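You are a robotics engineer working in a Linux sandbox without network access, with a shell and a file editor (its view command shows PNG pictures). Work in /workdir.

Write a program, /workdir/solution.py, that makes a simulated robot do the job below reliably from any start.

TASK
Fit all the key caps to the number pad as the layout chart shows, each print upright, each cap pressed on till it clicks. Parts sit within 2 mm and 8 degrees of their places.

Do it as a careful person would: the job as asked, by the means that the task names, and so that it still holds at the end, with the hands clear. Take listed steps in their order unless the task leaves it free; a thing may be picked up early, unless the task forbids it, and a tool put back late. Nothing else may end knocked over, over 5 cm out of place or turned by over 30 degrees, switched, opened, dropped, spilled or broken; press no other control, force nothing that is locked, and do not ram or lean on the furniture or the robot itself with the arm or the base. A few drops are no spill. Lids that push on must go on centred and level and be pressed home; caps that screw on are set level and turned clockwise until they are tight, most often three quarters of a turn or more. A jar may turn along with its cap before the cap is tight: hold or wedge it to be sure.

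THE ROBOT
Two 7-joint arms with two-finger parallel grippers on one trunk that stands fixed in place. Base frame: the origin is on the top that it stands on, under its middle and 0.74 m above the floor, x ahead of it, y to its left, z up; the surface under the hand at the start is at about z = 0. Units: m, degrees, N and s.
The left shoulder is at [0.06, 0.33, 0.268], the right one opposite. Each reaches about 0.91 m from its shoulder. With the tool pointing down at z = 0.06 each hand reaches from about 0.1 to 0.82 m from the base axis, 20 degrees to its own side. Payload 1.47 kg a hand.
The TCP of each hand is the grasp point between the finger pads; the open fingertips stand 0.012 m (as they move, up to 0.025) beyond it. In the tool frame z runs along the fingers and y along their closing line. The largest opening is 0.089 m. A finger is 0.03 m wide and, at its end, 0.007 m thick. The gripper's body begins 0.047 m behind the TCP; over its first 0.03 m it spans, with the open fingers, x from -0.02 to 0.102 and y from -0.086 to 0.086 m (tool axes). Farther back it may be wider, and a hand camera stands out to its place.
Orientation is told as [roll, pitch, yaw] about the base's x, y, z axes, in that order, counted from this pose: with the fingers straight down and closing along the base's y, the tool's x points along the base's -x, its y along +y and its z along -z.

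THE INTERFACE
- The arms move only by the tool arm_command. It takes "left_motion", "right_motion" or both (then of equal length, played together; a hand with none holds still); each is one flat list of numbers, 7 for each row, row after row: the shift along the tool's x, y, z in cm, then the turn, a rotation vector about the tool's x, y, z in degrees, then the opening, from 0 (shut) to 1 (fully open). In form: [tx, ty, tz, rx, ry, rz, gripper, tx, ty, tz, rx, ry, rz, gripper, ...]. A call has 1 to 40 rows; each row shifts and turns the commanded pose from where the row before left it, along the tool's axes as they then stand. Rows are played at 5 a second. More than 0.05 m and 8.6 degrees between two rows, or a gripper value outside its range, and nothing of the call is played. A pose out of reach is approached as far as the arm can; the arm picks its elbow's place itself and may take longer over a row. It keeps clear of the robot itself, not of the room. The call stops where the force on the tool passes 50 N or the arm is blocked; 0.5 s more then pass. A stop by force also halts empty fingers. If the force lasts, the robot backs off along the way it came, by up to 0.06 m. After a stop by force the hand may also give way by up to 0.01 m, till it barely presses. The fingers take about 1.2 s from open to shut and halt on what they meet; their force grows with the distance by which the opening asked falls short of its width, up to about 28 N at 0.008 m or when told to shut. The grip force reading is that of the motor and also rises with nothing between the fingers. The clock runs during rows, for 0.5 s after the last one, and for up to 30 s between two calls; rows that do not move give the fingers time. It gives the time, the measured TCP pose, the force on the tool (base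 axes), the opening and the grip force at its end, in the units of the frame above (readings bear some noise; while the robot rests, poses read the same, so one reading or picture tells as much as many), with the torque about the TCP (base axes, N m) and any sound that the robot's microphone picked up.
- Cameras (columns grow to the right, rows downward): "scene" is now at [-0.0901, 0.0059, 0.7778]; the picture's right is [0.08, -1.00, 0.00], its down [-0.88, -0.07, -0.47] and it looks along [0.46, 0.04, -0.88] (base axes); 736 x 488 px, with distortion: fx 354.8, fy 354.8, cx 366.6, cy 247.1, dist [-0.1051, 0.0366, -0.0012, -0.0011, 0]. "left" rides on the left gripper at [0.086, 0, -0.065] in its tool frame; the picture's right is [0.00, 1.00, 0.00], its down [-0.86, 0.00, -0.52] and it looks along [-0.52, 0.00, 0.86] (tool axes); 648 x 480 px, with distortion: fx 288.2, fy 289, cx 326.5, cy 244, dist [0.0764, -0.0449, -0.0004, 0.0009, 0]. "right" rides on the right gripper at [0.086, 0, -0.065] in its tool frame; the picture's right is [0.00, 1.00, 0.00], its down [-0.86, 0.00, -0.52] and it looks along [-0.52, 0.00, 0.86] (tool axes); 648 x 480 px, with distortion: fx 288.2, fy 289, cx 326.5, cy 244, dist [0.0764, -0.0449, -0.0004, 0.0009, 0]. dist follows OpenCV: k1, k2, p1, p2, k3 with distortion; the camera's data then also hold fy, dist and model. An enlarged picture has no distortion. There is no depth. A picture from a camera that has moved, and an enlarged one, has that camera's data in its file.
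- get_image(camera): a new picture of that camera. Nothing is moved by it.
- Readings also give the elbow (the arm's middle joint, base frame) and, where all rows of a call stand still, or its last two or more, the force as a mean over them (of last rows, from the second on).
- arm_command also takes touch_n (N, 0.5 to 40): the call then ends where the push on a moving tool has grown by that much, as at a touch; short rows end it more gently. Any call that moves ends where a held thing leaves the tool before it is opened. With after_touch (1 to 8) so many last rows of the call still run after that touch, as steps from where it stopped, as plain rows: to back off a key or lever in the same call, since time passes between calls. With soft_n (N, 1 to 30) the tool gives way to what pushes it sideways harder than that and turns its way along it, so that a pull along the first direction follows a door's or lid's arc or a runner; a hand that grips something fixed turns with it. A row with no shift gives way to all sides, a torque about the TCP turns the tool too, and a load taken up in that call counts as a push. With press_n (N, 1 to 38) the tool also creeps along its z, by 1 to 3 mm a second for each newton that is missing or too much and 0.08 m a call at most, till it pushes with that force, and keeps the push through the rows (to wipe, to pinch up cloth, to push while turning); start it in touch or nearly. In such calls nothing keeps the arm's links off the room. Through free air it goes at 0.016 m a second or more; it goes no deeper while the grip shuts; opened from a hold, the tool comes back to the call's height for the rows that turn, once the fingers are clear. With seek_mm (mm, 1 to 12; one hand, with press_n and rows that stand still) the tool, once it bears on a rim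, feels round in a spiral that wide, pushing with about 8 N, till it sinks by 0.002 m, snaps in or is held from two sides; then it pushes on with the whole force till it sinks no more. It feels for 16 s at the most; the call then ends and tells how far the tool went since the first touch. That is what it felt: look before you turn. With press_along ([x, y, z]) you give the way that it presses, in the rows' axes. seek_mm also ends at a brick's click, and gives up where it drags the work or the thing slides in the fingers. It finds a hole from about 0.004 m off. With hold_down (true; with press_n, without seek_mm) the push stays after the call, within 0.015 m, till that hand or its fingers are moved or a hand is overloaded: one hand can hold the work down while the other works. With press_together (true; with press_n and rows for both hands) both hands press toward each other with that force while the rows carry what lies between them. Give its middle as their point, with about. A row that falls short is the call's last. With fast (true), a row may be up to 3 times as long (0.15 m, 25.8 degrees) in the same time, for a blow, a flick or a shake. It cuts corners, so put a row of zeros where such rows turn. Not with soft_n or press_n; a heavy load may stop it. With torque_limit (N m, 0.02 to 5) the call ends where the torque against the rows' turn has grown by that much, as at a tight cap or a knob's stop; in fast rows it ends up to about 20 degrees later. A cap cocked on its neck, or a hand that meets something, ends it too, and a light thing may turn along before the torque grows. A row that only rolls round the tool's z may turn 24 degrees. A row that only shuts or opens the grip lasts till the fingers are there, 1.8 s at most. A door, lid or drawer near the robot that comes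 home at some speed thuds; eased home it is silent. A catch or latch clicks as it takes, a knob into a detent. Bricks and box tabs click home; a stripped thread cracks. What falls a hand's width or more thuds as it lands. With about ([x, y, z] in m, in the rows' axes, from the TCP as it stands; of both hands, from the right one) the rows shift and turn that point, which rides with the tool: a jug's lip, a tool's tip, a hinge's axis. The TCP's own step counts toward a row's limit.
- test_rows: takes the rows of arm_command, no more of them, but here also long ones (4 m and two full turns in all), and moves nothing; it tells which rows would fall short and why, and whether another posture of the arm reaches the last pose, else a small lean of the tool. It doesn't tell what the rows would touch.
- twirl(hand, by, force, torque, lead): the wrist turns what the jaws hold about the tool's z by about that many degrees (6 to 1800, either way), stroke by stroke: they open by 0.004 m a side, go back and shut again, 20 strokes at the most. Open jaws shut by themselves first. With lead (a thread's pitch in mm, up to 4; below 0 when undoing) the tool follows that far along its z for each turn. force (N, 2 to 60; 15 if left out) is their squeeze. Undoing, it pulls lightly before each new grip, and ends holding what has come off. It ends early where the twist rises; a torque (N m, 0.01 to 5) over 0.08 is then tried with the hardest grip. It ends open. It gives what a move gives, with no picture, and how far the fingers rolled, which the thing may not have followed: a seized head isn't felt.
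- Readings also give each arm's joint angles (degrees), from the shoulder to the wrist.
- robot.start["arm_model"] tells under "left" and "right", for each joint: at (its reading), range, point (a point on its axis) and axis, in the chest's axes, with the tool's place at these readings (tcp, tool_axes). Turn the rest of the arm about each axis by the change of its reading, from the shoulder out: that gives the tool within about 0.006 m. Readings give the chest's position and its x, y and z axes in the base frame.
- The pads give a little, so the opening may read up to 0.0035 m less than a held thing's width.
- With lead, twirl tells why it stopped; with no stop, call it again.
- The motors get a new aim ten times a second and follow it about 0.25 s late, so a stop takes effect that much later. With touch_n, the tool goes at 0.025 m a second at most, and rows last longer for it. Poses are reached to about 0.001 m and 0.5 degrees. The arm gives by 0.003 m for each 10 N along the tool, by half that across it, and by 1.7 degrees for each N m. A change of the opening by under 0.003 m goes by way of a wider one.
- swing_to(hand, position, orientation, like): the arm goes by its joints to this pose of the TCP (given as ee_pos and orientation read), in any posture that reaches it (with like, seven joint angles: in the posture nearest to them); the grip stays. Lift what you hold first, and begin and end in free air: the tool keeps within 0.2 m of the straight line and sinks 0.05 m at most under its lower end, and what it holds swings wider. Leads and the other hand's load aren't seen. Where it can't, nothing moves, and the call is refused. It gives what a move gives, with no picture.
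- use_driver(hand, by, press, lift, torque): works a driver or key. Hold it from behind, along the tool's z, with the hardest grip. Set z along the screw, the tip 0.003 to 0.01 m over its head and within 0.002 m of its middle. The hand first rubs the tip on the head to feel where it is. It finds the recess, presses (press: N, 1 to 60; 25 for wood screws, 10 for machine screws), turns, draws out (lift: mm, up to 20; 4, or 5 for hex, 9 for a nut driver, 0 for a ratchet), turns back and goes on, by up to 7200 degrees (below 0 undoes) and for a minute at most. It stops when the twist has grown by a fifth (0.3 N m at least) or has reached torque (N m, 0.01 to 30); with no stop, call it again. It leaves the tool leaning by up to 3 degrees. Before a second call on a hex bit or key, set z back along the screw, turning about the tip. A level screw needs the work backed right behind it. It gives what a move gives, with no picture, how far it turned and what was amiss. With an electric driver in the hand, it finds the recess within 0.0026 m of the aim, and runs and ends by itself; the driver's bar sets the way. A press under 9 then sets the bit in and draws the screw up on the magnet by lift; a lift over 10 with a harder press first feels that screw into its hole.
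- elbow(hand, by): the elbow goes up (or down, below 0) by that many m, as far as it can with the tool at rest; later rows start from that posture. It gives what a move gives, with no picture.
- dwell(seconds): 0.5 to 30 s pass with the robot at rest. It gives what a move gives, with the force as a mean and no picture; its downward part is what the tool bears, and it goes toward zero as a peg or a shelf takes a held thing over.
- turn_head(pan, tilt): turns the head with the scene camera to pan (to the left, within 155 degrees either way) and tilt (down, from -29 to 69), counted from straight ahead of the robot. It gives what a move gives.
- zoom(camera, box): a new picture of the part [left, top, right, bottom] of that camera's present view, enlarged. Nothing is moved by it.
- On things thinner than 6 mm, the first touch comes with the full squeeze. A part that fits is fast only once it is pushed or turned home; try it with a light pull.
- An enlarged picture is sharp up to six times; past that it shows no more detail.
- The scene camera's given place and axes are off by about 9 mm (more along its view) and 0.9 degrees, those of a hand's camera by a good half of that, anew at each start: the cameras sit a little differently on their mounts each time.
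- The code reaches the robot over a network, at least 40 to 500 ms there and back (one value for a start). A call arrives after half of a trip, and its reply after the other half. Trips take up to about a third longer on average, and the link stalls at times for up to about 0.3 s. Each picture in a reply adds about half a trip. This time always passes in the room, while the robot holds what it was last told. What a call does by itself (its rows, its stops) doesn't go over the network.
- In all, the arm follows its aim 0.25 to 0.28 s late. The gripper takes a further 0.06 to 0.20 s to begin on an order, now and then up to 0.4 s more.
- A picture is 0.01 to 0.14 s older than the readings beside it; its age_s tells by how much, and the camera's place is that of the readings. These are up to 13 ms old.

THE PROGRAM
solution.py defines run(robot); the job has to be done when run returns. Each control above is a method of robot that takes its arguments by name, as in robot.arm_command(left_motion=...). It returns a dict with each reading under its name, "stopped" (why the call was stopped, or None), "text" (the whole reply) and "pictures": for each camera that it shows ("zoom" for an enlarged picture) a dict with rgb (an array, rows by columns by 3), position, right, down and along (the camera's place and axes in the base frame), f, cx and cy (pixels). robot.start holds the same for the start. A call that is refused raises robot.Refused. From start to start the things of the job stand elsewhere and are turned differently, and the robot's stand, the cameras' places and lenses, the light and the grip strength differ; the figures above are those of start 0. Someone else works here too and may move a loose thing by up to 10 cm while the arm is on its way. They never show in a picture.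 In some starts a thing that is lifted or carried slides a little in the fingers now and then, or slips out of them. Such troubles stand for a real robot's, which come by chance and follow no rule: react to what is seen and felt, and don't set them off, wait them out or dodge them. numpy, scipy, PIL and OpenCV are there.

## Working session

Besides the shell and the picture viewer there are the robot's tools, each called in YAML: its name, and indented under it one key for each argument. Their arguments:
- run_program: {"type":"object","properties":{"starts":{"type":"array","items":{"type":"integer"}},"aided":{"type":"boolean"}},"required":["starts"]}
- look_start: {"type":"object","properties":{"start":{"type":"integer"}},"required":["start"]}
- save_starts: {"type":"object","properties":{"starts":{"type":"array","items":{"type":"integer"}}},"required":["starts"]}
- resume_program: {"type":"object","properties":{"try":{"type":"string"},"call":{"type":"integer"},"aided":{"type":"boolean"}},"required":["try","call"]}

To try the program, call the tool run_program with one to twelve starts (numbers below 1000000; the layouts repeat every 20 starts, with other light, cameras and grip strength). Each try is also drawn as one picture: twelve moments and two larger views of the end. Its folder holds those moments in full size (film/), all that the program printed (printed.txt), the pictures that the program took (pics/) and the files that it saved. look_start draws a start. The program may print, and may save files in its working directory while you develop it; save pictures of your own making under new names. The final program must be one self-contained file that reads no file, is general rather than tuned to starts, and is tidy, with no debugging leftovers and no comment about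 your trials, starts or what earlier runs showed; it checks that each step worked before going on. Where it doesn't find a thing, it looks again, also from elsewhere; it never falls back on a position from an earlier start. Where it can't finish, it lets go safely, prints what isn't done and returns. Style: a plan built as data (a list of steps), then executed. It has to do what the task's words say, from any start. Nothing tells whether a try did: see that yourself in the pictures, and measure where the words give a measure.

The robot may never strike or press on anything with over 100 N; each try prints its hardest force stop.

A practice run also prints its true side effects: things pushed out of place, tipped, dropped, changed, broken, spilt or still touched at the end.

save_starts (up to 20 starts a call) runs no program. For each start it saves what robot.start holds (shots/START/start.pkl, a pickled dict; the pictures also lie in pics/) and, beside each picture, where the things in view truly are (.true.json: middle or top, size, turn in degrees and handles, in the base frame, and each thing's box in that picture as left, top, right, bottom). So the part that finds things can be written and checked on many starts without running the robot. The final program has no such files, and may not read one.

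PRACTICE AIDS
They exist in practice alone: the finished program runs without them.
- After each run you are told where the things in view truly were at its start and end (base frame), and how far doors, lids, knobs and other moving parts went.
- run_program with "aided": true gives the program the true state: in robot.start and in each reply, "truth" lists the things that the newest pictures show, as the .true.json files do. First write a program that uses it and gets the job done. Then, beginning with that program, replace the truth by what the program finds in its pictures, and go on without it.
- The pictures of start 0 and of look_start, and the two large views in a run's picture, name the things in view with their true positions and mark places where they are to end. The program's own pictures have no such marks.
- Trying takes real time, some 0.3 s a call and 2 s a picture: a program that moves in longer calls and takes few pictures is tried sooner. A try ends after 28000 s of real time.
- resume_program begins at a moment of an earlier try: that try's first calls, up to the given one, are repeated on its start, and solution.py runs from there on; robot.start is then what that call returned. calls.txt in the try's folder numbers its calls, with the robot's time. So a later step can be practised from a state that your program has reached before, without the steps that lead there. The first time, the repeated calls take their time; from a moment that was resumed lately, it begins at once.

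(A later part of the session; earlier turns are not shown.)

```bash
cd /workdir && sed -n 272,462p src/p7_job.py
```

```text
        return np.mean((redness(rgb) > 0.25) & (rgb[..., 1] - rgb[..., 2] < 0.3 * (rgb[..., 0] - rgb[..., 2]))) > 0.15

    def landmark(self, key):
        """The middle of what a key should show: its print if it is fitted, or else its stem."""
        return self.pad.stems(SEATED_FOOT + CAP_HEIGHT if key in self.fitted else STEM_RED + MM)[key]

    def looks_right(self, view, key):
        if key not in self.fitted:
            return self.stem_shows(view, key)
        cap = self.pad.cap(key)
        return self.chart.match(view, cap, key, cap.print_up, slack=0.2) > 0.6

    def clear_over(self, place):
        """The point above a place where the hand can turn freely, also beside the chart."""
        lack = 0.11 - self.chart.distance(np.r_[place[:2], TRAVEL_HEIGHT + 0.047])
        return np.r_[place[:2], max(place[2], TRAVEL_HEIGHT + np.clip(lack / max(self.chart.normal[2], 0.3), 0, 0.15))]

    def stage_for(self, place):
        """The nearest point over a place that also leaves room beside the arms' feet."""
        for shoulder in SHOULDERS.values():
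            place = away_from(shoulder, TURNING_ROOM, place)
        return self.clear_over(place)

    def way_up(self, place, axes):
        """The poses that lead from a pose to one in which the hand can turn freely."""
        poses = [(place, axes)]
        for point in (self.clear_over(place), self.stage_for(place)):
            if length(point - poses[-1][0]) > 3 * MM:
                poses.append((point, axes))
        if axes[2, 2] > -0.8:
            poses.append((poses[-1][0], tool_axes(tool_yaw(axes))))
        return poses

    def way_out(self, arm):
        return [(*pose, arm.opening) for pose in self.way_up(*arm.aim)[1:]]

    def route(self, arm, place, axes, opening):
        """Up, across with the fingers pointing down, and down to a pose."""
        way_in = [(*pose, opening) for pose in self.way_up(place, axes)[::-1]]
        across = length(place[:2] - arm.aim[0][:2])
        if across >= 0.04 or angle_between(axes, arm.aim[1]) > 15.2:
            return self.way_out(arm) + way_in
        return ([(self.clear_over(place), axes, opening)] if across > 0.02 else []) + way_in[-1:]

    def square_axes(self, axes, pitch=0):
        """The tool's axes, square with the pad, that lie nearest to the given ones."""
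        return tool_axes(self.pad.yaw + 90 * round((tool_yaw(axes) - self.pad.yaw) / 90), pitch)

    def seat_axes(self, cap, axes):
        """The tool's axes that turn a cap, held with the given axes, upright for the pad."""
        return self.square_axes(turn("z", self.pad.yaw - heading(cap.axes @ cap.print_up)) @ axes)

    def close_look(self, arm, point, yaws):
        """A picture from just above a point, at the first of the yaws that the hand can take."""
        for (pitch, back), yaw in product(((0, 0), (15, 0), (-15, 0.02), (30, 0), (45, 0), (-25, 0.06), (60, 0)), yaws):
            axes = tool_axes(yaw, pitch)
            place = self.clear_over(point + axes @ [back, 0, -0.08])
            if self.chart.distance(place + hand_points(FULL_OPENING) @ axes.T).min() < 0.01:
                continue
            path = self.route(arm, place, axes, FULL_OPENING)
            if arm.reaches(path):
                arm.follow(path + path[-1:])
                arm.wait_for_fingers()
                view = arm.camera.look(point + box_points([-0.04, 0.04], [-0.052, 0.052], [0]) @ tool_axes(yaw).T)
                keep("look", view, seen=point, fitted=sorted(self.fitted))  #DEV
                return view
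        raise Skip(f"the {arm.hand} hand can't look at {spot_name(point)}")

    def first_look(self, arm, cap):
        """A close picture along a cap's sides, its long ones if it can be; from another side at each visit."""
        def effort(quarter):
            goal = cap.place, tool_axes(yaw + 90 * quarter)
            return arm.swing(arm.aim, goal) + 360 * (cap.shape is OBLONG and quarter % 2)

        if abs(arm.joints[2]) > 50:
            arm.park()
        yaw = heading(cap.axes[:, 0 if cap.shape is OBLONG else np.abs(cap.axes[2, :2]).argmin()])
        quarters = np.roll(sorted(range(4), key=effort), -self.visits_to(cap.place))
        self.visits.append(cap.place)
        return self.close_look(arm, cap.place, yaw + 90 * quarters)

    def second_look(self, arm, point):
        """A close picture from another side than the last one."""
        yaw = tool_yaw(arm.axes)
        yaws = sorted([yaw + 80, yaw - 80], key=lambda yaw: abs(arm.twist(point, tool_axes(yaw)) - 180))
        return self.close_look(arm, point, yaws + [yaw + 50, yaw - 50, yaw + 150])

    def rests_on_stem(self, view, key):
        """Whether a view shows a key's cap lying square on its stem."""
        seat = self.pad.cap(key, LOOSE_FOOT)
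        seen = EdgeFit([view], seat.place, 3 * MM, self.fitted_caps()).refine(seat, ON_STEM)
        read = self.chart.read([view], seen)
        note("  on stem", (seen.place - seat.place)[:2] * 1000, "tilt %.1f yaw %.1f score %.2f" % (seen.tilt(), wrap(heading(seen.axes @ seen.print_up) - self.pad.yaw), seen.score), "key", key, read and read.key, self.chart.last)  #DEV
        return (read is not None and read.key == key and seen.score > 0.3 and seen.tilt() < 8
                and length(seen.place - seat.place) < 2 * MM
                and abs(wrap(heading(read.axes @ read.print_up) - self.pad.yaw)) < 8)

    # ------------------------------------------------------------ finding one cap

    def inspect(self, hand, seen):
        """Measure a cap on the mat or the table from close by, and plan what to do with it."""
        arm, chart = self.arms[hand], self.chart
        if len(self.fitted) == len(KEYS):
            return []
        note("inspect", hand, seen.place * 1000, "tilt %.0f score %.2f" % (seen.tilt(), seen.score), "again", self.visits_to(seen.place))  #DEV
        view = self.first_look(arm, seen)
        about = [cap for cap in self.table.loose_caps(view, seen.place[:2], np.full(2, 0.045)) if cap.score > 0.25]
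        cap = max(about, key=lambda cap: cap.score - length(cap.place - seen.place) / (20 * MM), default=None)
        if cap is None or length((cap.place - seen.place)[:2]) > 25 * MM:
            raise Skip(f"no cap lies at {spot_name(seen.place)} now")
        about = [other for other in about if length(other.place - cap.place) > (13 if other.score > 0.6 else 33) * MM]
        table = replace(self.table, mat=mat_as_seen(view, self.table.mat, cap.place))
        read = cap.score > 0.6 and cap.tilt() < 5 and chart.read([view], cap)
        note("  first", cap.place * 1000, "tilt %.0f score %.2f" % (cap.tilt(), cap.score), "key", read and read.key, chart.last, "others", np.array([o.score for o in about]))  #DEV
        if not read or read.key in self.fitted or table.mat.outside(cap.place) > 0:
            views = [view, self.second_look(arm, cap.place)]
            cap = table.any_cap(views, cap.place)
            note("  two views", cap.place * 1000, "tilt %.0f score %.2f" % (cap.tilt(), cap.score))  #DEV
            if cap.score < 0.5:
                raise Skip(f"no cap can be made out at {spot_name(seen.place)}")
            read = cap.tilt() < 12 and chart.read(views, cap)
        return self.plan_grip(hand, table, read or cap, about)

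    def inspect_pad(self, hand, point):
        """Find out from close by what is amiss at a place on the pad, and plan what to do about it."""
        arm, views = self.arms[hand], []
        note("inspect_pad", hand, point * 1000, "again", self.visits_to(point))  #DEV
        near = [key for key, stem in enumerate(self.pad.stems()) if length((stem - point)[:2]) < 16 * MM]
        for _ in range(2):
            square = Cap(SQUARE, point, turn("z", self.pad.yaw))
            views.append(self.second_look(arm, point) if views else self.first_look(arm, square))
            for key in set(near) - self.fitted:
                if self.failed_presses[key] < 2 and self.rests_on_stem(views[-1], key):
                    return [("press", hand, key)]
        landmarks = [(view, self.landmark(key)) for view in views for key in range(len(KEYS))
                     if view.holds(self.landmark(key), 30) and self.looks_right(view, key)]
        cap = self.table.stray_cap(views, point, self.fitted_caps(), landmarks)
        note("  stray", cap and (cap.place * 1000, round(cap.tilt()), round(cap.score, 2)))  #DEV
        if cap is None or cap.score < 0.5:
            raise Skip(f"no loose cap can be made out on the pad at {spot_name(point)}")
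        read = cap.tilt() < 12 and self.chart.read(views, cap)
        return self.plan_grip(hand, self.table, read or cap, [])

    def plan_grip(self, hand, table, cap, about):
        """The steps that take a cap to its stem, or else to a better rest on the mat."""
        if cap.key in self.fitted:
            print(f"A second cap reads as {key_name(cap.key)}.")
            cap = replace(cap, key=None)
        upright = cap.tilt() < 5 and not table.on_pad(cap.place)
        if self.moves > (1 if upright and cap.key is None else 5):
            raise Skip(f"the cap at {spot_name(cap.place)} can't be made ready")
        grasp = self.choose_grasp(self.arms[hand], table, cap, about)
        self.loose = [other for other in self.loose if length(other.place - cap.place) > 15 * MM]
        if grasp.pitch_down is not None:
            return [("pick", hand, cap, grasp), ("put_down", hand, grasp.pitch_down)]
        return [("pick", hand, cap, grasp), ("carry", hand), ("seat", hand), ("check_seat", hand, cap.key),
                ("press", hand, cap.key)]

    def choose_grasp(self, arm, table, cap, about):
        """The cheapest grip that the arm can reach."""
        def cost(grasp):
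            pose = grasp.place, grasp.axes
            total = grasp.cost + arm.swing(arm.aim, pose) / 200 + max(0.0, 0.18 - arm.span(*pose)) / 0.01
            total += 4 * sum(angle_between(axes, grasp.axes) < 18 and length(place - grasp.place) < 6 * MM
                             for place, axes in self.tried)
            if grasp.pitch_down is None:
                seat = self.pad.cap(cap.key).place, self.seat_axes(cap, grasp.axes)
                fingers = seat[0] + finger_points(15 * MM, 20 * MM) @ seat[1].T
                total += arm.swing(pose, seat) / 200 + 20 * (not arm.can_take(*seat))
                total += clearance(fingers, self.fitted_caps()) < 0
                total += 4 * sum(key == cap.key and np.allclose(axes, seat[1]) for key, axes in self.tried_seats)
            return total

        near, far = [table.mat] + about, table.pad_blocks() + self.fitted_caps()
        if table.pad_blocks()[0].outside(cap.place) < 0.04:
            near, far = near + far, []
        far += [table.chart] + [other for other in self.loose if 0.04 < length(other.place - cap.place) < 0.16]
        options, refused = grasps(cap, near, far, ROOMY), []
        if not options or self.visits_to(cap.place) > 1:
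            options += grasps(cap, near, far, TIGHT)
        for grasp in sorted(options, key=cost):
            if any(np.allclose(axes, grasp.axes) for axes in refused):
                continue
            path = self.route(arm, grasp.above(), grasp.axes, grasp.opening)
            if arm.reaches(path + [(grasp.place, grasp.axes, grasp.opening)]):
                note("  grasp cost %.1f yaw %.0f pitch %.0f" % (grasp.cost, tool_yaw(grasp.axes), np.degrees(np.arcsin(grasp.axes[2, 0]))), (cap.place - grasp.place) @ grasp.axes * 1000, round(grasp.opening * 1000), grasp.pitch_down, "key", cap.key)  #DEV
                return grasp
            refused.append(grasp.axes)
        raise Skip(f"the {arm.hand} hand finds no grip on the cap at {spot_name(cap.place)}")

    # ------------------------------------------------------------ handling one cap
```

```bash
cd /workdir && sed -n 350,372p runs/024_start418/trace.txt | cut -c1-130,200-330; echo; grep -n "pressed\|seat miss\|Step\|holds" runs/024_start418/log.txt | cut -c1-170 | tail -40; cat src/dev_tail.py
```

```text
  held [-0.23  0.02  0.  ] lean 0.4 score 1.03 key 7 0.99/0.31 w 0.0152
states/seat_340.pkl
l 443.9 [354.1  20.9  85.3] e [-0.3 -0.5 -0.5] [0.0, 0.4, 180.0] F [-0.3, -0.4, 0.5] w 0.0152 j [ 90   7 -43 137   8  38  41]  
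l 445.1 [354.5  21.4  74.5] e [ 0.1  0.  -0.2] [0.0, -0.1, 179.9] F [-0.5, -0.7, 0.3] w 0.0152 j [ 89   9 -42 137  10  37  38]  
l 446.9 [354.7  21.4  70.1] e [0.3 0.  0.9] [0.1, -0.1, 179.9] F [0.5, -0.7, 0.6] w 0.0152 j [ 88  10 -42 137  12  36  38]  
  seat miss [ 0.28 -0.    0.11] w 0.0152 snaps 0
l 448.6 [355.1  22.3  81.5] e [ 0.5  0.9 -0.2] [0.1, -0.1, 179.9] F [-0.2, -1.3, 0.2] w 0.0212 j [ 89   8 -42 137   9  38  40]  ['
l 449.6 [354.1  20.2 122.1] e [-0.4 -1.2 -0.6] [-0.1, 0.2, 180.0] F [0.0, -0.2, -0.8] w 0.0 j [ 90   1 -43 135   1  44  46]  
  on stem [ 0.29 -0.39] tilt 2.0 yaw -0.1 score 1.07 key 7 7 0.99/0.31
states/press_346.pkl
l 450.6 [354.6  21.4  78.9] e [ 0.1  0.  -0.5] [-0.2, 0.1, -180.0] F [-0.5, -0.4, -0.7] w 0.0 j [ 88   8 -41 137   9  37  40]  
l 451.7 [353.9  21.4  76.3] e [-0.6  0.   0.7] [-0.1, 0.2, 180.0] F [-0.8, -0.1, -0.6] w 0.0 j [ 88   9 -41 137   9  37  40]  
l 454.5 [353.8  21.   73.7] e [-0.7 -0.4 12.3] [-0.1, -0.3, 180.0] F [-0.8, -0.2, 1.6] w 0.0 j [ 87   9 -40 137  10  37  39] stopp was asked; the commanded pose now l 
l 455.3 [355.1  23.3 104.3] e [ 0.6  1.9 -0.7] [0.4, 0.2, 179.9] F [0.6, -0.6, 0.5] w 0.0 j [ 88   3 -42 137   4  40  43]  
  pressed 1.3 pitch 0 snaps 0
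l 456.2 [364.   22.   82.2] e [-0.   0.6  0.8] [-0.1, 9.8, -179.8] F [-0.8, -0.2, -0.3] w 0.0 j [ 90   5 -42 142  -8  28  55]  
l 457.4 [364.3  21.2  77.8] e [ 0.3 -0.2  0.2] [-0.1, 9.8, -179.8] F [-0.1, 0.0, 0.1] w 0.0 j [ 89   6 -42 142  -7  27  55]  
l 460.2 [364.3  20.6  75.7] e [ 0.3 -0.8 12.3] [-0.1, 9.8, -179.8] F [-1.4, -0.4, 1.6] w 0.0 j [ 89   7 -41 142  -7  27  54] stopp was asked; the commanded pose now l 
l 461.1 [363.5  22.5 103.7] e [-0.5  1.1 -1.3] [0.1, 10.5, 179.7] F [1.2, 0.4, -0.5] w 0.0 j [ 90   0 -42 142 -14  32  59]  
  pressed 1.3 pitch 10 snaps 0
l 461.9 [363.9  21.8  81.7] e [-0.1  0.4  0.3] [0.0, 9.9, 179.8] F [0.0, 0.2, 0.0] w 0.0 j [ 89   5 -41 142  -9  28  55]  
l 463.0 [364.   20.8  77.8] e [-0.  -0.6  0.2] [0.1, 10.0, 179.8] F [0.5, 0.4, 0.9] w 0.0 j [ 89   6 -41 142  -8  27  55]  
l 466.6 [364.3  20.2  75.5] e [ 0.3 -1.2 14.8] [0.2, 10.0, -179.7] F [-0.8, 0.7, 4.4] w 0.0 j [ 88   6 -40 142  -7  27  55] stoppewas asked; the commanded pose now l 

233: 893 #683 !! Step inspect_pad: no loose cap can be made out on the pad at x = 0.326, y = 0.040.
236: 902 #689 !! Step inspect_pad: no loose cap can be made out on the pad at x = 0.355, y = 0.021.
241: 913 #695 !! Step inspect_pad: no loose cap can be made out on the pad at x = 0.383, y = 0.021.
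246: 932 #707 !! Step pick: the fingers met something on their way to a cap.
253: 956 #731 !! Step inspect_pad: no loose cap can be made out on the pad at x = 0.326, y = 0.040.
256: 965 #737 !! Step inspect_pad: no loose cap can be made out on the pad at x = 0.355, y = 0.021.
261: 972 #743 !! Step inspect_pad: no loose cap can be made out on the pad at x = 0.383, y = 0.021.
264: 987 #752 !! Step inspect_pad: no loose cap can be made out on the pad at x = 0.364, y = 0.060.
267: 998 #758 !! Step inspect_pad: no loose cap can be made out on the pad at x = 0.326, y = 0.079.
272:1010 #764 !! Step inspect_pad: no loose cap can be made out on the pad at x = 0.361, y = 0.088.
277:1023 #770 !! Step inspect_pad: no loose cap can be made out on the pad at x = 0.387, y = 0.059.
280:1034 #776 !! Step inspect_pad: no loose cap can be made out on the pad at x = 0.297, y = 0.027.
285:1055 #789 !! Step pick: the fingers met something on their way to a cap.
290:1078 #813 !! Step inspect_pad: no loose cap can be made out on the pad at x = 0.364, y = 0.060.
293:1085 #819 !! Step inspect_pad: no loose cap can be made out on the pad at x = 0.326, y = 0.079.
298:1093 #825 !! Step inspect_pad: no loose cap can be made out on the pad at x = 0.361, y = 0.088.
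303:1101 #831 !! Step inspect_pad: no loose cap can be made out on the pad at x = 0.387, y = 0.059.
306:1108 #837 !! Step inspect_pad: no loose cap can be made out on the pad at x = 0.297, y = 0.027.
311:1123 #846 !! Step inspect_pad: no loose cap can be made out on the pad at x = 0.326, y = 0.040.
314:1135 #852 !! Step inspect_pad: no loose cap can be made out on the pad at x = 0.355, y = 0.021.
319:1144 #858 !! Step inspect_pad: no loose cap can be made out on the pad at x = 0.383, y = 0.021.
324:1168 #872 !! Step pick: the fingers shut to 0 mm, not on the cap's 18 mm.
331:1196 #899 !! Step inspect_pad: no loose cap can be made out on the pad at x = 0.326, y = 0.040.
334:1204 #905 !! Step inspect_pad: no loose cap can be made out on the pad at x = 0.355, y = 0.021.
339:1213 #911 !! Step inspect_pad: no loose cap can be made out on the pad at x = 0.383, y = 0.021.
342:1226 #920 !! Step inspect_pad: no loose cap can be made out on the pad at x = 0.364, y = 0.060.
345:1239 #927 !! Step inspect_pad: no loose cap can be made out on the pad at x = 0.326, y = 0.079.
350:1249 #933 !! Step inspect_pad: no loose cap can be made out on the pad at x = 0.361, y = 0.088.
355:1259 #939 !! Step inspect_pad: no loose cap can be made out on the pad at x = 0.387, y = 0.059.
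358:1268 #945 !! Step inspect_pad: no loose cap can be made out on the pad at x = 0.297, y = 0.027.
363:1288 #957 !! Step pick: the fingers met something on their way to a cap.
368:1311 #981 !! Step inspect_pad: no loose cap can be made out on the pad at x = 0.364, y = 0.060.
371:1320 #987 !! Step inspect_pad: no loose cap can be made out on the pad at x = 0.326, y = 0.079.
376:1330 #993 !! Step inspect_pad: no loose cap can be made out on the pad at x = 0.361, y = 0.088.
381:1340 #999 !! Step inspect_pad: no loose cap can be made out on the pad at x = 0.387, y = 0.059.
384:1349 #1005 !! Step inspect_pad: no loose cap can be made out on the pad at x = 0.297, y = 0.027.
389:1362 #1014 !! Step inspect_pad: no loose cap can be made out on the pad at x = 0.326, y = 0.040.
392:1372 #1020 !! Step inspect_pad: no loose cap can be made out on the pad at x = 0.355, y = 0.021.
397:1384 #1026 !! Step inspect_pad: no loose cap can be made out on the pad at x = 0.383, y = 0.021.
402:1404 #1038 !! Step pick: the fingers met something on their way to a cap.


import builtins, pickle, time
np.set_printoptions(suppress=True, linewidth=200, precision=2)
ZOOMS, KEPT, _files, _job = [], [], {}, {}
def _write(name, *a):
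    if name not in _files: _files[name] = open(name, "w")
    _files[name].write(" ".join(str(x) for x in a) + "\n"); _files[name].flush()
def note(*a): _write("log.txt", "%4.0f #%d" % (_job.get("t", 0), _job["robot"].n), *a); _write("trace.txt", *a)
def print(*a): note("!!", *a); _job["last"] = a
def trace(arm, path, reply):
    _job["t"] = reply["time"]; h = arm.hand
    _write("trace.txt", h[0], "%.1f" % reply["time"], np.round(arm.place * 1000, 1), "e", np.round((arm.place - path[-1][0]) * 1000, 1), reply[h + "_orientation"], "F", reply[h + "_ft_force"], "w", arm.width, "j", np.round(arm.joints).astype(int), (reply["stopped"] or "")[:110], [l[:90] for l in reply["text"].splitlines() if "heard" in l or "reach" in l or "left the" in l] or "")
    for l in reply["text"].splitlines():
        if "heard" in l and "snap" not in l: note("  sound", l)
def keep(tag, view, **more):
    KEPT.append(dict(tag=tag, n=len(ZOOMS) - 1, t=_job.get("t", 0), view=(view.f, view.centre, view.place, view.axes), **more))
    pickle.dump(KEPT, open("kept.pkl", "wb"))
Chart.last = ""
RESUME = None
class dev_robot:
    def __init__(s, robot):
        s.r, s.n, s.start, s.Refused = robot, 0, robot.start, robot.Refused
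        if RESUME:
            s.n = int(RESUME.split("_")[-1][:-4]); s.start = dict(robot.start, pictures={k: dict(rgb=np.zeros((2, 2, 3))) for k in ("scene", "left", "right")})
    def __getattr__(s, name):
        def call(**k):
            s.n += 1
            return getattr(s.r, name)(**k)
        return call
import os, hashlib
class _P(pickle.Pickler):
    def persistent_id(s, o):
        if isinstance(o, type) and globals().get(o.__name__) is o: return ("g", o.__name__)
        if isinstance(o, Shape): return ("g", "SQUARE" if o is SQUARE else "OBLONG")
        if isinstance(o, dev_robot): return ("r", 0)
        if isinstance(o, np.ndarray) and o.nbytes > 5000:
            p = os.path.abspath("states/" + hashlib.md5(o.tobytes()).hexdigest() + ".npy")
            if not os.path.exists(p): np.save(p, o)
            return ("a", p)
class _U(pickle.Unpickler):
    def persistent_load(s, p): return globals()[p[1]] if p[0] == "g" else _job["robot"] if p[0] == "r" else np.load(p[1])
def dev_start(job): _job["c0"] = time.time(); _job["robot"] = job.robot; os.makedirs("states", exist_ok=True)
def dev_step(job, plan):
    if RESUME and not _job.get("resumed"):
        _job["resumed"] = True
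        old, plan[:] = _U(open(RESUME, "rb")).load(); job.__dict__.update(old.__dict__)
        dev_resumed(job, plan)
    if plan[0][0] in ("inspect", "inspect_pad", "survey", "press", "put_down", "seat", "carry"):
        p = "states/%s_%d.pkl" % (plan[0][0], job.robot.n); _P(open(p, "wb")).dump((job, plan)); _write("trace.txt", p)
def dev_resumed(job, plan): pass
def dev_end(): note("end, real %.0f s, cpu %.0f" % (time.time() - _job["c0"], time.process_time())); builtins.print(*_job["last"])
```

```bash
cd /workdir && grep -n "" runs/024_start418/trace.txt | sed -n 385,450p | cut -c1-150; cat src/p0_head.py
```

```text
385:inspect_pad left [347.97  20.97  43.8 ] again 0
386:l 488.1 [347.   20.7 122.5] e [-1.  -0.3 -1.3] [-0.1, -0.2, 90.1] F [-0.1, -0.5, 0.5] w 0.0888 j [ 75   0 -28 136   0  44 -42]  
387:  on stem [ 0.6 -0.4] tilt 1.0 yaw -0.0 score 0.99 key 7 7 0.99/0.31
388:states/press_376.pkl
389:l 489.7 [354.1  21.7  78.7] e [-0.4  0.3 -0.7] [0.1, -0.1, 89.6] F [0.3, 0.2, 0.5] w 0.0099 j [ 73   7 -27 137   5  37 -48]  
390:l 490.6 [354.   21.9  78.7] e [-0.3  0.3 -0.3] [0.1, -0.1, 89.6] F [0.1, 0.7, -0.6] w 0.0 j [ 73   7 -27 137   5  37 -48]  
391:l 491.8 [353.   21.7  75. ] e [-1.5  0.3 -0.6] [0.1, -0.1, 90.1] F [-0.4, 0.2, 0.0] w 0.0 j [ 73   7 -27 137   6  36 -48]  
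392:l 494.7 [354.3  20.7  73.9] e [-0.2 -0.7 12.5] [0.1, -0.1, 90.1] F [0.1, 1.2, 1.1] w 0.0 j [ 73   8 -26 137   6  36 -48] stopped in row 12 (left h
393:l 495.4 [354.2  22.9 104.5] e [-0.3  1.5 -0.5] [-0.4, 0.3, 90.0] F [0.5, 0.0, 0.5] w 0.0 j [ 73   3 -27 137   2  40 -45]  
394:  pressed 1.5 pitch 0 snaps 0
395:l 496.4 [353.6  11.6  81.1] e [-0.9 -0.3 -0.3] [0.1, 9.8, 90.0] F [-0.3, 0.2, 0.3] w 0.0 j [ 71   4 -25 142  18  29 -60]  
396:l 497.6 [353.8  12.4  77.4] e [-0.7  0.5 -0.2] [0.1, 9.8, 90.0] F [-0.6, -0.1, -0.4] w 0.0 j [ 71   5 -25 142  19  28 -60]  
397:l 500.4 [354.4  11.7  75.8] e [-0.1 -0.2 12.4] [0.3, 10.0, 90.1] F [0.3, -0.1, 1.6] w 0.0 j [ 70   5 -24 142  20  28 -61] stopped in row 11 (left 
398:l 501.2 [354.3  12.5 104.5] e [-0.2  0.6 -0.5] [-0.3, 10.0, 90.0] F [-0.1, -0.1, -0.4] w 0.0 j [ 70   0 -25 141  13  32 -56]  
399:  pressed 1.4 pitch 10 snaps 0
400:l 501.9 [354.5  10.9  82.2] e [-0.  -1.   0.8] [-0.2, 10.0, 90.0] F [-0.1, -0.3, 0.1] w 0.0 j [ 70   4 -24 142  18  28 -59]  
401:l 503.1 [354.3  11.9  77.3] e [-0.2  0.  -0.3] [-0.3, 10.0, 90.0] F [-0.5, -0.3, 0.0] w 0.0 j [ 70   5 -24 142  19  27 -60]  
402:l 506.1 [354.7  12.1  75.7] e [ 0.2  0.2 15. ] [0.0, 9.8, 89.7] F [-1.0, 1.2, 2.1] w 0.0 j [ 70   5 -24 142  20  28 -61] stopped in row 12 (left h
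403:l 507.0 [354.8  12.6 104.7] e [ 0.3  0.7 -0.3] [0.0, 10.4, 90.2] F [0.2, 0.5, -0.2] w 0.0 j [ 69   0 -24 141  14  32 -56]  
404:  pressed 1.3 pitch 10 snaps 0
405:!! Step press: the cap on the key in row 2, column 4 didn't click home.
406:l 508.5 [354.6  17.9 134.6] e [-0.2 -0.1  0.4] [0.0, 10.4, 90.2] F [-1.1, 0.5, -0.5] w 0.0 j [ 68  -5 -24 141   9  37 -53]  
407:l 510.5 [344.3 231.4  79.6] e [-0.2  0.8 -0.4] [0.2, 0.0, 117.6] F [-0.5, 0.6, 0.0] w 0.0 j [ 46 -18 -29 161 -15  36 -32]  
408:l 512.7 [345.  230.3  79.2] e [ 0.6 -0.8 -0.6] [0.2, -0.1, 117.6] F [0.9, -0.5, 0.3] w 0.0889 j [ 46 -18 -29 161 -15  36 -32]  
409:l 514.3 [343.  230.4 240.7] e [-1.7 -0.2  0.7] [0.1, 0.1, 117.6] F [-0.6, -0.5, 0.3] w 0.0889 j [ 45 -37 -21 145 -13  71 -30]  
410:l 515.5 [330.2 440.3 300.2] e [0.2 0.3 0.2] [-0.1, 0.5, 120.0] F [-1.1, -0.7, -0.6] w 0.0889 j [ 38 -54 -39 136 -30  91 -49]  
411:states/survey_396.pkl
412:pad watch [1. 0.] 0.0 0.96
413:survey 7 fitted; doubts [array([297.97,  68.97,  43.8 ]), array([301.97,  40.97,  43.8 ]), array([347.97,  20.97,  43.8 ]), array([371.97,  20.97,
414:states/inspect_pad_404.pkl
415:inspect_pad left [371.97  20.97  43.8 ] again 0
416:l 526.5 [370.9  22.1 120. ] e [-1.1  1.1 -3.8] [0.2, -0.3, 90.1] F [-0.6, 0.2, 1.2] w 0.0889 j [ 74   4 -29 132   2  45 -47]  
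417:  on stem [0.02 0.64] tilt 3.1 yaw 1.5 score 0.35 key 3 None 0.06/0.01
418:l 530.0 [371.4  21.4 122.6] e [-0.6  0.4 -1.2] [-0.2, -0.1, 170.1] F [-0.1, -0.5, 0.6] w 0.0889 j [ 74   3 -29 132   2  45  33]  
419:  on stem [ 0.32 -0.39] tilt 1.4 yaw 4.3 score 0.35 key 3 None 0.20/0.15
420:  stray (array([358.5 ,  20.79,  43.05]), 1, 0.9)
421:  grasp cost 0.4 yaw -180 pitch 0 [ 3.    0.   27.77] 25 0 key None
422:l 536.9 [355.8  21.2 100.5] e [ 0.3  0.4 -0.3] [-0.1, -0.3, -179.6] F [-0.2, -0.4, 0.2] w 0.0248 j [ 74   4 -28 136   3  41  44]  
423:l 539.5 [355.4  20.3  70.4] e [-0.1 -0.5 -0.4] [-0.1, -0.3, -179.6] F [0.5, -0.4, -0.4] w 0.0248 j [ 73   9 -27 137   7  36  42]  
424:l 541.0 [355.3  20.8  70.2] e [-0.1  0.3 -0.4] [-0.2, 0.2, -179.7] F [0.0, 2.4, 0.6] w 0.0153 j [ 74   8 -27 137   6  36  42]  
425:l 542.6 [354.8  20.7  77.1] e [-0.6  0.  -1.2] [-0.3, 0.2, -179.7] F [-0.7, 1.9, -4.9] w 0.0153 j [ 74   7 -27 137   5  37  43]  
426:l 543.5 [355.   20.8 110.6] e [-0.5  0.   1.8] [0.3, 0.0, -179.9] F [-0.7, -0.8, -3.9] w 0.0153 j [ 74   2 -27 136   2  42  45]  
427:states/put_down_416.pkl
428:l 545.3 [401.8 181.1 105.1] e [ 0.1 -0.4  0.1] [0.0, 0.0, -143.3] F [0.3, -0.3, -5.0] w 0.0153 j [ 58  -8 -35 147  -7  40  66]  
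429:l 546.4 [321.1 213.  105.8] e [ 1.2 -1.2  0.8] [-0.1, -0.2, -144.0] F [0.3, -0.1, -4.6] w 0.0153 j [ 53 -28 -32 162 -21  45  76]  
430:l 547.5 [360.5 247.5 103.7] e [-0.3  0.5 -1.3] [-0.1, 0.0, -135.8] F [-0.9, 0.0, -3.8] w 0.0153 j [ 50 -23 -36 158 -20  42  74]  
431:l 548.5 [402.6 246.7 104.8] e [ 0.9 -0.3 -0.2] [0.1, -0.1, -133.6] F [0.6, 0.6, -4.9] w 0.0153 j [ 52 -14 -40 151 -13  41  70]  
432:l 550.1 [279.1 182.3 105.2] e [0.  0.8 0.2] [0.1, -0.3, -154.1] F [-0.6, -0.1, -4.5] w 0.0153 j [ 58 -33 -27 166 -20  46  75]  
433:l 551.5 [318.5 280.1 106.4] e [-1.4  0.4  1.4] [-0.1, 0.5, -130.9] F [0.2, -0.9, -4.3] w 0.0153 j [ 41 -36 -34 166 -26  48  80]  
434:!! Step put_down: there is no free place for the cap.
435:l 553.5 [319.2 279.8  80.6] e [ 0.7 -0.3 60.6] [-0.1, 0.5, -131.1] F [-0.2, 0.2, -4.5] w 0.0153 j [ 41 -30 -35 168 -27  40  79] stopped in row 1 (
436:l 555.3 [319.3 279.8 110.9] e [0.2 0.2 0.3] [0.3, 0.2, -131.1] F [0.1, 0.5, -0.2] w 0.0198 j [ 40 -36 -33 166 -25  48  79]  
437:l 556.5 [319.9 280.7 240.9] e [0.7 1.  0.9] [0.0, -0.3, -131.0] F [0.1, -1.0, 0.0] w 0.0198 j [ 42 -48 -25 150 -18  76  78]  
438:l 559.8 [329.7 439.8 299.7] e [-0.3 -0.2 -0.3] [-0.1, 0.1, 120.0] F [-0.4, -1.2, -0.1] w 0.0198 j [ 38 -54 -39 136 -31  91 -48]  
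439:states/survey_439.pkl
440:pad watch [0. 0.] 0.0 0.81
441:survey 7 fitted; doubts [array([296.97,  26.97,  43.8 ]), array([360.97,  87.97,  43.8 ]), array([386.97,  58.97,  43.8 ]), array([383.08,  21.4 ,
442:states/inspect_pad_453.pkl
443:inspect_pad left [364.02  59.5   43.8 ] again 0
444:l 575.2 [363.4  58.2 124.7] e [-0.6 -1.3  0.9] [0.1, -0.1, 89.9] F [0.3, 0.1, 0.0] w 0.0885 j [ 75  -4 -33 139  -3  44 -46]  
445:l 578.4 [364.2  60.7 123.6] e [ 0.2  1.2 -0.2] [0.1, -0.1, 169.9] F [-0.3, 0.3, 0.0] w 0.0885 j [ 69  -3 -27 139  -2  44  33]  
446:  stray (array([372.69,  50.73,  65.35]), 130, 0.22)
447:!! Step inspect_pad: no loose cap can be made out on the pad at x = 0.364, y = 0.060.
448:states/inspect_pad_459.pkl
449:inspect_pad left [325.92  40.44  43.8 ] again 0
450:l 582.4 [326.   40.7 123.6] e [ 0.1  0.3 -0.2] [0.1, -0.1, -180.0] F [0.5, -0.2, -1.0] w 0.0885 j [ 70  -6 -23 142  -3  44  50]  
"""Fit the key caps to the number pad as the layout chart shows.

The head camera reads the chart and finds the mat, the pad and the loose caps.
Each hand camera is calibrated on the pad's red stems and then measures every
cap from close by, fitting a model of its edges and matching its print with the
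chart.  A cap that lies awkwardly is first stood upright on the mat.  Lengths
are in metres and angles in degrees, in the base frame unless told otherwise.
"""
from dataclasses import dataclass, replace
from itertools import groupby, islice, product

import cv2
import numpy as np
from scipy.optimize import least_squares
from scipy.spatial.transform import Rotation

MM = 0.001
UP = np.array([0.0, 0.0, 1.0])

# The number pad: its stems as (column, row, width, height) in key pitches, seen with the name nearest.
PITCH = 19.05 * MM
KEYS = [(0, 0, 1, 1), (1, 0, 1, 1), (2, 0, 1, 1), (3, 0, 1, 1),
        (0, 1, 1, 1), (1, 1, 1, 1), (2, 1, 1, 1), (3, 1.5, 1, 2),
        (0, 2, 1, 1), (1, 2, 1, 1), (2, 2, 1, 1),
        (0, 3, 1, 1), (1, 3, 1, 1), (2, 3, 1, 1), (3, 3.5, 1, 2),
        (0.5, 4, 2, 1), (2, 4, 1, 1)]
STEM_GRID = PITCH * np.array([[2 - row, 1.5 - column, 0] for column, row, _, _ in KEYS])

# Heights above the table.
MAT_TOP = 14 * MM
NEST_TOP = 24 * MM
CASE_TOP = 33 * MM
STEM_TOP = 38.8 * MM
STEM_RED = 35.1 * MM        # the red patch round a stem
SEATED_FOOT = 35.5 * MM     # the foot of a cap that has clicked home
LOOSE_FOOT = 36.8 * MM      # the foot of a cap that only rests on its stem

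# A cap is a frustum; its frame lies at half height, with z through the print.
CAP_HEIGHT = 11.9 * MM
PRESSED_HEIGHT = 12.3 * MM  # as the fingertips feel it
CAP_TAPER = 1.6 * MM
SOCKET = 2.5 * MM
SHORT, LONG = 8.9 * MM, 18.45 * MM

# The hand.
CAMERA_PLACE = np.array([0.086, 0.0, -0.065])
CAMERA_LEAN = 31.13
FULL_OPENING = 89 * MM

# The arms, and the robot's feet on the table.
SHOULDERS = {"left": np.array([0.06, 0.33]), "right": np.array([0.06, -0.33])}
SHOULDER_HEIGHT = 0.268
WRIST_BEHIND, WRIST_ASIDE = 0.247, 0.076    # from the TCP
TURNING_ROOM = 0.25         # from a shoulder to where a hand can point down and turn freely
PEDESTAL = 0.075            # the radius of the foot of an arm or the trunk, with a margin
TRUNK_SHADE = (0.1, 0.045)  # how far ahead and aside the trunk hides the table


def turn(axis, degrees):
    """The matrix of a turn about the x, y or z axis."""
    return Rotation.from_euler(axis, degrees, degrees=True).as_matrix()


def wrap(degrees):
    return (degrees + 180) % 360 - 180


def heading(vector):
    return np.degrees(np.arctan2(vector[1], vector[0]))


def angle_between(axes, other):
    return np.degrees(Rotation.from_matrix(axes.T @ other).magnitude())


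def length(vector):
    return np.linalg.norm(vector, axis=-1)


def level_grid(middle, half, step, z):
    """Points at height z round a middle: rows run along x, columns along y."""
    xs, ys = (m + step * np.arange(-round(h / step), round(h / step) + 1) for m, h in zip(middle, half))
    return np.stack(np.broadcast_arrays(xs[:, None], ys[None, :], z), axis=-1)
```

```bash
cd /workdir && cat dev/ed.py && cat dev/drop.py && cat dev/build.py && cat dev/summ.py && cat dev/pads.py
```

```text
def sub(f,a,b):
    f='/workdir/src/'+[x for x in __import__('os').listdir('/workdir/src') if x.startswith(f)][0]
    s=open(f).read(); assert s.count(a)>=1,(f,a); open(f,'w').write(s.replace(a,b))
def between(f,a,b,new):
    """replace from the start of a up to (not including) b"""
    f='/workdir/src/'+[x for x in __import__('os').listdir('/workdir/src') if x.startswith(f)][0]
    s=open(f).read(); i=s.index(a); j=s.index(b,i) if b else len(s); open(f,'w').write(s[:i]+new+s[j:])
_seat, _press, _dropped, _pushed = Job.seat, Job.press, set(), set()
def _drop_seat(self, hand):
    arm, key = self.arms[hand], self.held.key
    rng = np.random.default_rng(int(abs(self.chart.foot.ravel()[0]) * 1e7) + key)
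    if key not in _dropped and len(self.fitted) >= 8 and rng.random() < 0.55:
        _dropped.add(key)
        axes, kind = arm.aim[1], rng.choice(["wrong", "turned", "off", "off"])
        others = [k for k in range(17) if k != key and k not in self.fitted and KEYS[k][2:] == (1, 1)]
        if KEYS[key][2:] != (1, 1) or (kind == "wrong" and not others): kind = "off"
        if kind == "turned":
            axes = min((turn("z", s) @ axes for s in (90, -90)), key=lambda a: abs(arm.twist(arm.place, a) - 180))
        place = self.over_stem(axes, LOOSE_FOOT) + 7 * MM * UP
        if kind == "wrong": place += self.pad.stems()[rng.choice(others)] - self.pad.stems()[key]
        if kind == "off": place += turn("z", rng.uniform(0, 360)) @ [rng.uniform(3, 8), 0, 7] * MM
        arm.follow([(self.clear_over(place), axes, 0), (place, axes, 0)]); arm.settle(place, axes, np.full(3, 0.7 * MM))
        note("DROP key", key, kind, (place - self.over_stem(axes, LOOSE_FOOT)) * 1000)
        arm.follow([(place, axes, arm.width + 8 * MM)] * 2)
        raise Slip("dropped on purpose")
    return _seat(self, hand)
Job.seat = _drop_seat
def _push_press(self, hand, key):
    _press(self, hand, key)
    n, arm = len(self.fitted), self.arms[hand]
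    if n in (3, 12) and n not in _pushed:
        _pushed.add(n)
        side, axes = (1 if self.pad.middle[1] > 0 else -1), tool_axes(90 * arm.side)
        if self.pad.middle[1] ** 2 < 1e-4: side = arm.side
        axes = tool_axes(0)if arm.can_take(arm.place, tool_axes(0)) else tool_axes(180)
        start = np.r_[self.pad.middle + [0.012 if n == 3 else -0.025, side * 0.075], 0.0435]
        arm.follow(self.route(arm, start + 0.03 * UP, axes, 0))
        if not arm.follow([(start, axes, 0)], touch=4):
            felt = arm.follow([(start - [0, side * 0.04, 0], axes, 0)], 5 * MM, touch=15)
            note("PUSH", felt, (arm.place - start) * 1000)
        arm.follow([(self.clear_over(arm.place), axes, 0)])
Job.press = _push_press
import sys,glob
mode=sys.argv[1] if len(sys.argv)>1 else 'dev'
t=''.join(open(f).read() for f in sorted(glob.glob('/workdir/src/p*.py')))
if mode=='final': t=''.join(l for l in t.splitlines(True) if '#DEV' not in l)
else: t+=open('/workdir/src/dev_tail.py').read()
if mode.endswith('.pkl'): t=t.replace('RESUME = None','RESUME = "/workdir/%s"'%mode)
for extra in sys.argv[2:]: t+=open(extra).read()
open('/workdir/solution.py','w').write(t); compile(t,'s','exec'); print(len(t.splitlines()),'lines')
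import sys,glob,re,collections
for r in sorted(glob.glob('/workdir/runs/%s_*'%sys.argv[1])):
    L=open(r+'/log.txt').read().splitlines(); c=collections.OrderedDict()
    for l in L:
        m=re.search(r'#(\d+) +(!! .*|sound.*|inspect_pad|stray.*|last survey.*)',l)
        if m:
            k=re.sub(r'-?\d+\.?\d*','',m.group(2)).replace('!! ','').replace('Step ','').replace('the ','').replace('x = , y = ','')[:48]
            if 'All caps' in k or k=='last survey; doubts []': continue
            c.setdefault(k,[]).append(m.group(1))
    print(r.split('start')[-1], '; '.join('%s #%s'%(k,','.join(v)) for k,v in c.items()))
exec(open('/workdir/dev/lib.py').read())
ims=[]
for r in sorted(glob.glob('/workdir/runs/%s_*'%sys.argv[1])):
    K=kept(r)
    if not any(k['tag']=='pad' for k in K): continue
    k=[k for k in K if k['tag']=='pad'][-1]; pad=[k for k in K if k['tag']=='chart'][0]['pad']
    ims.append(text(np.uint8(kv(k).crop(np.r_[pad['middle'],0.045],0.058,0.0004).rgb).copy(),r.split('start')[-1],16,0.5))
sheet(ims,4 if len(ims)<=8 else 5,290)
```

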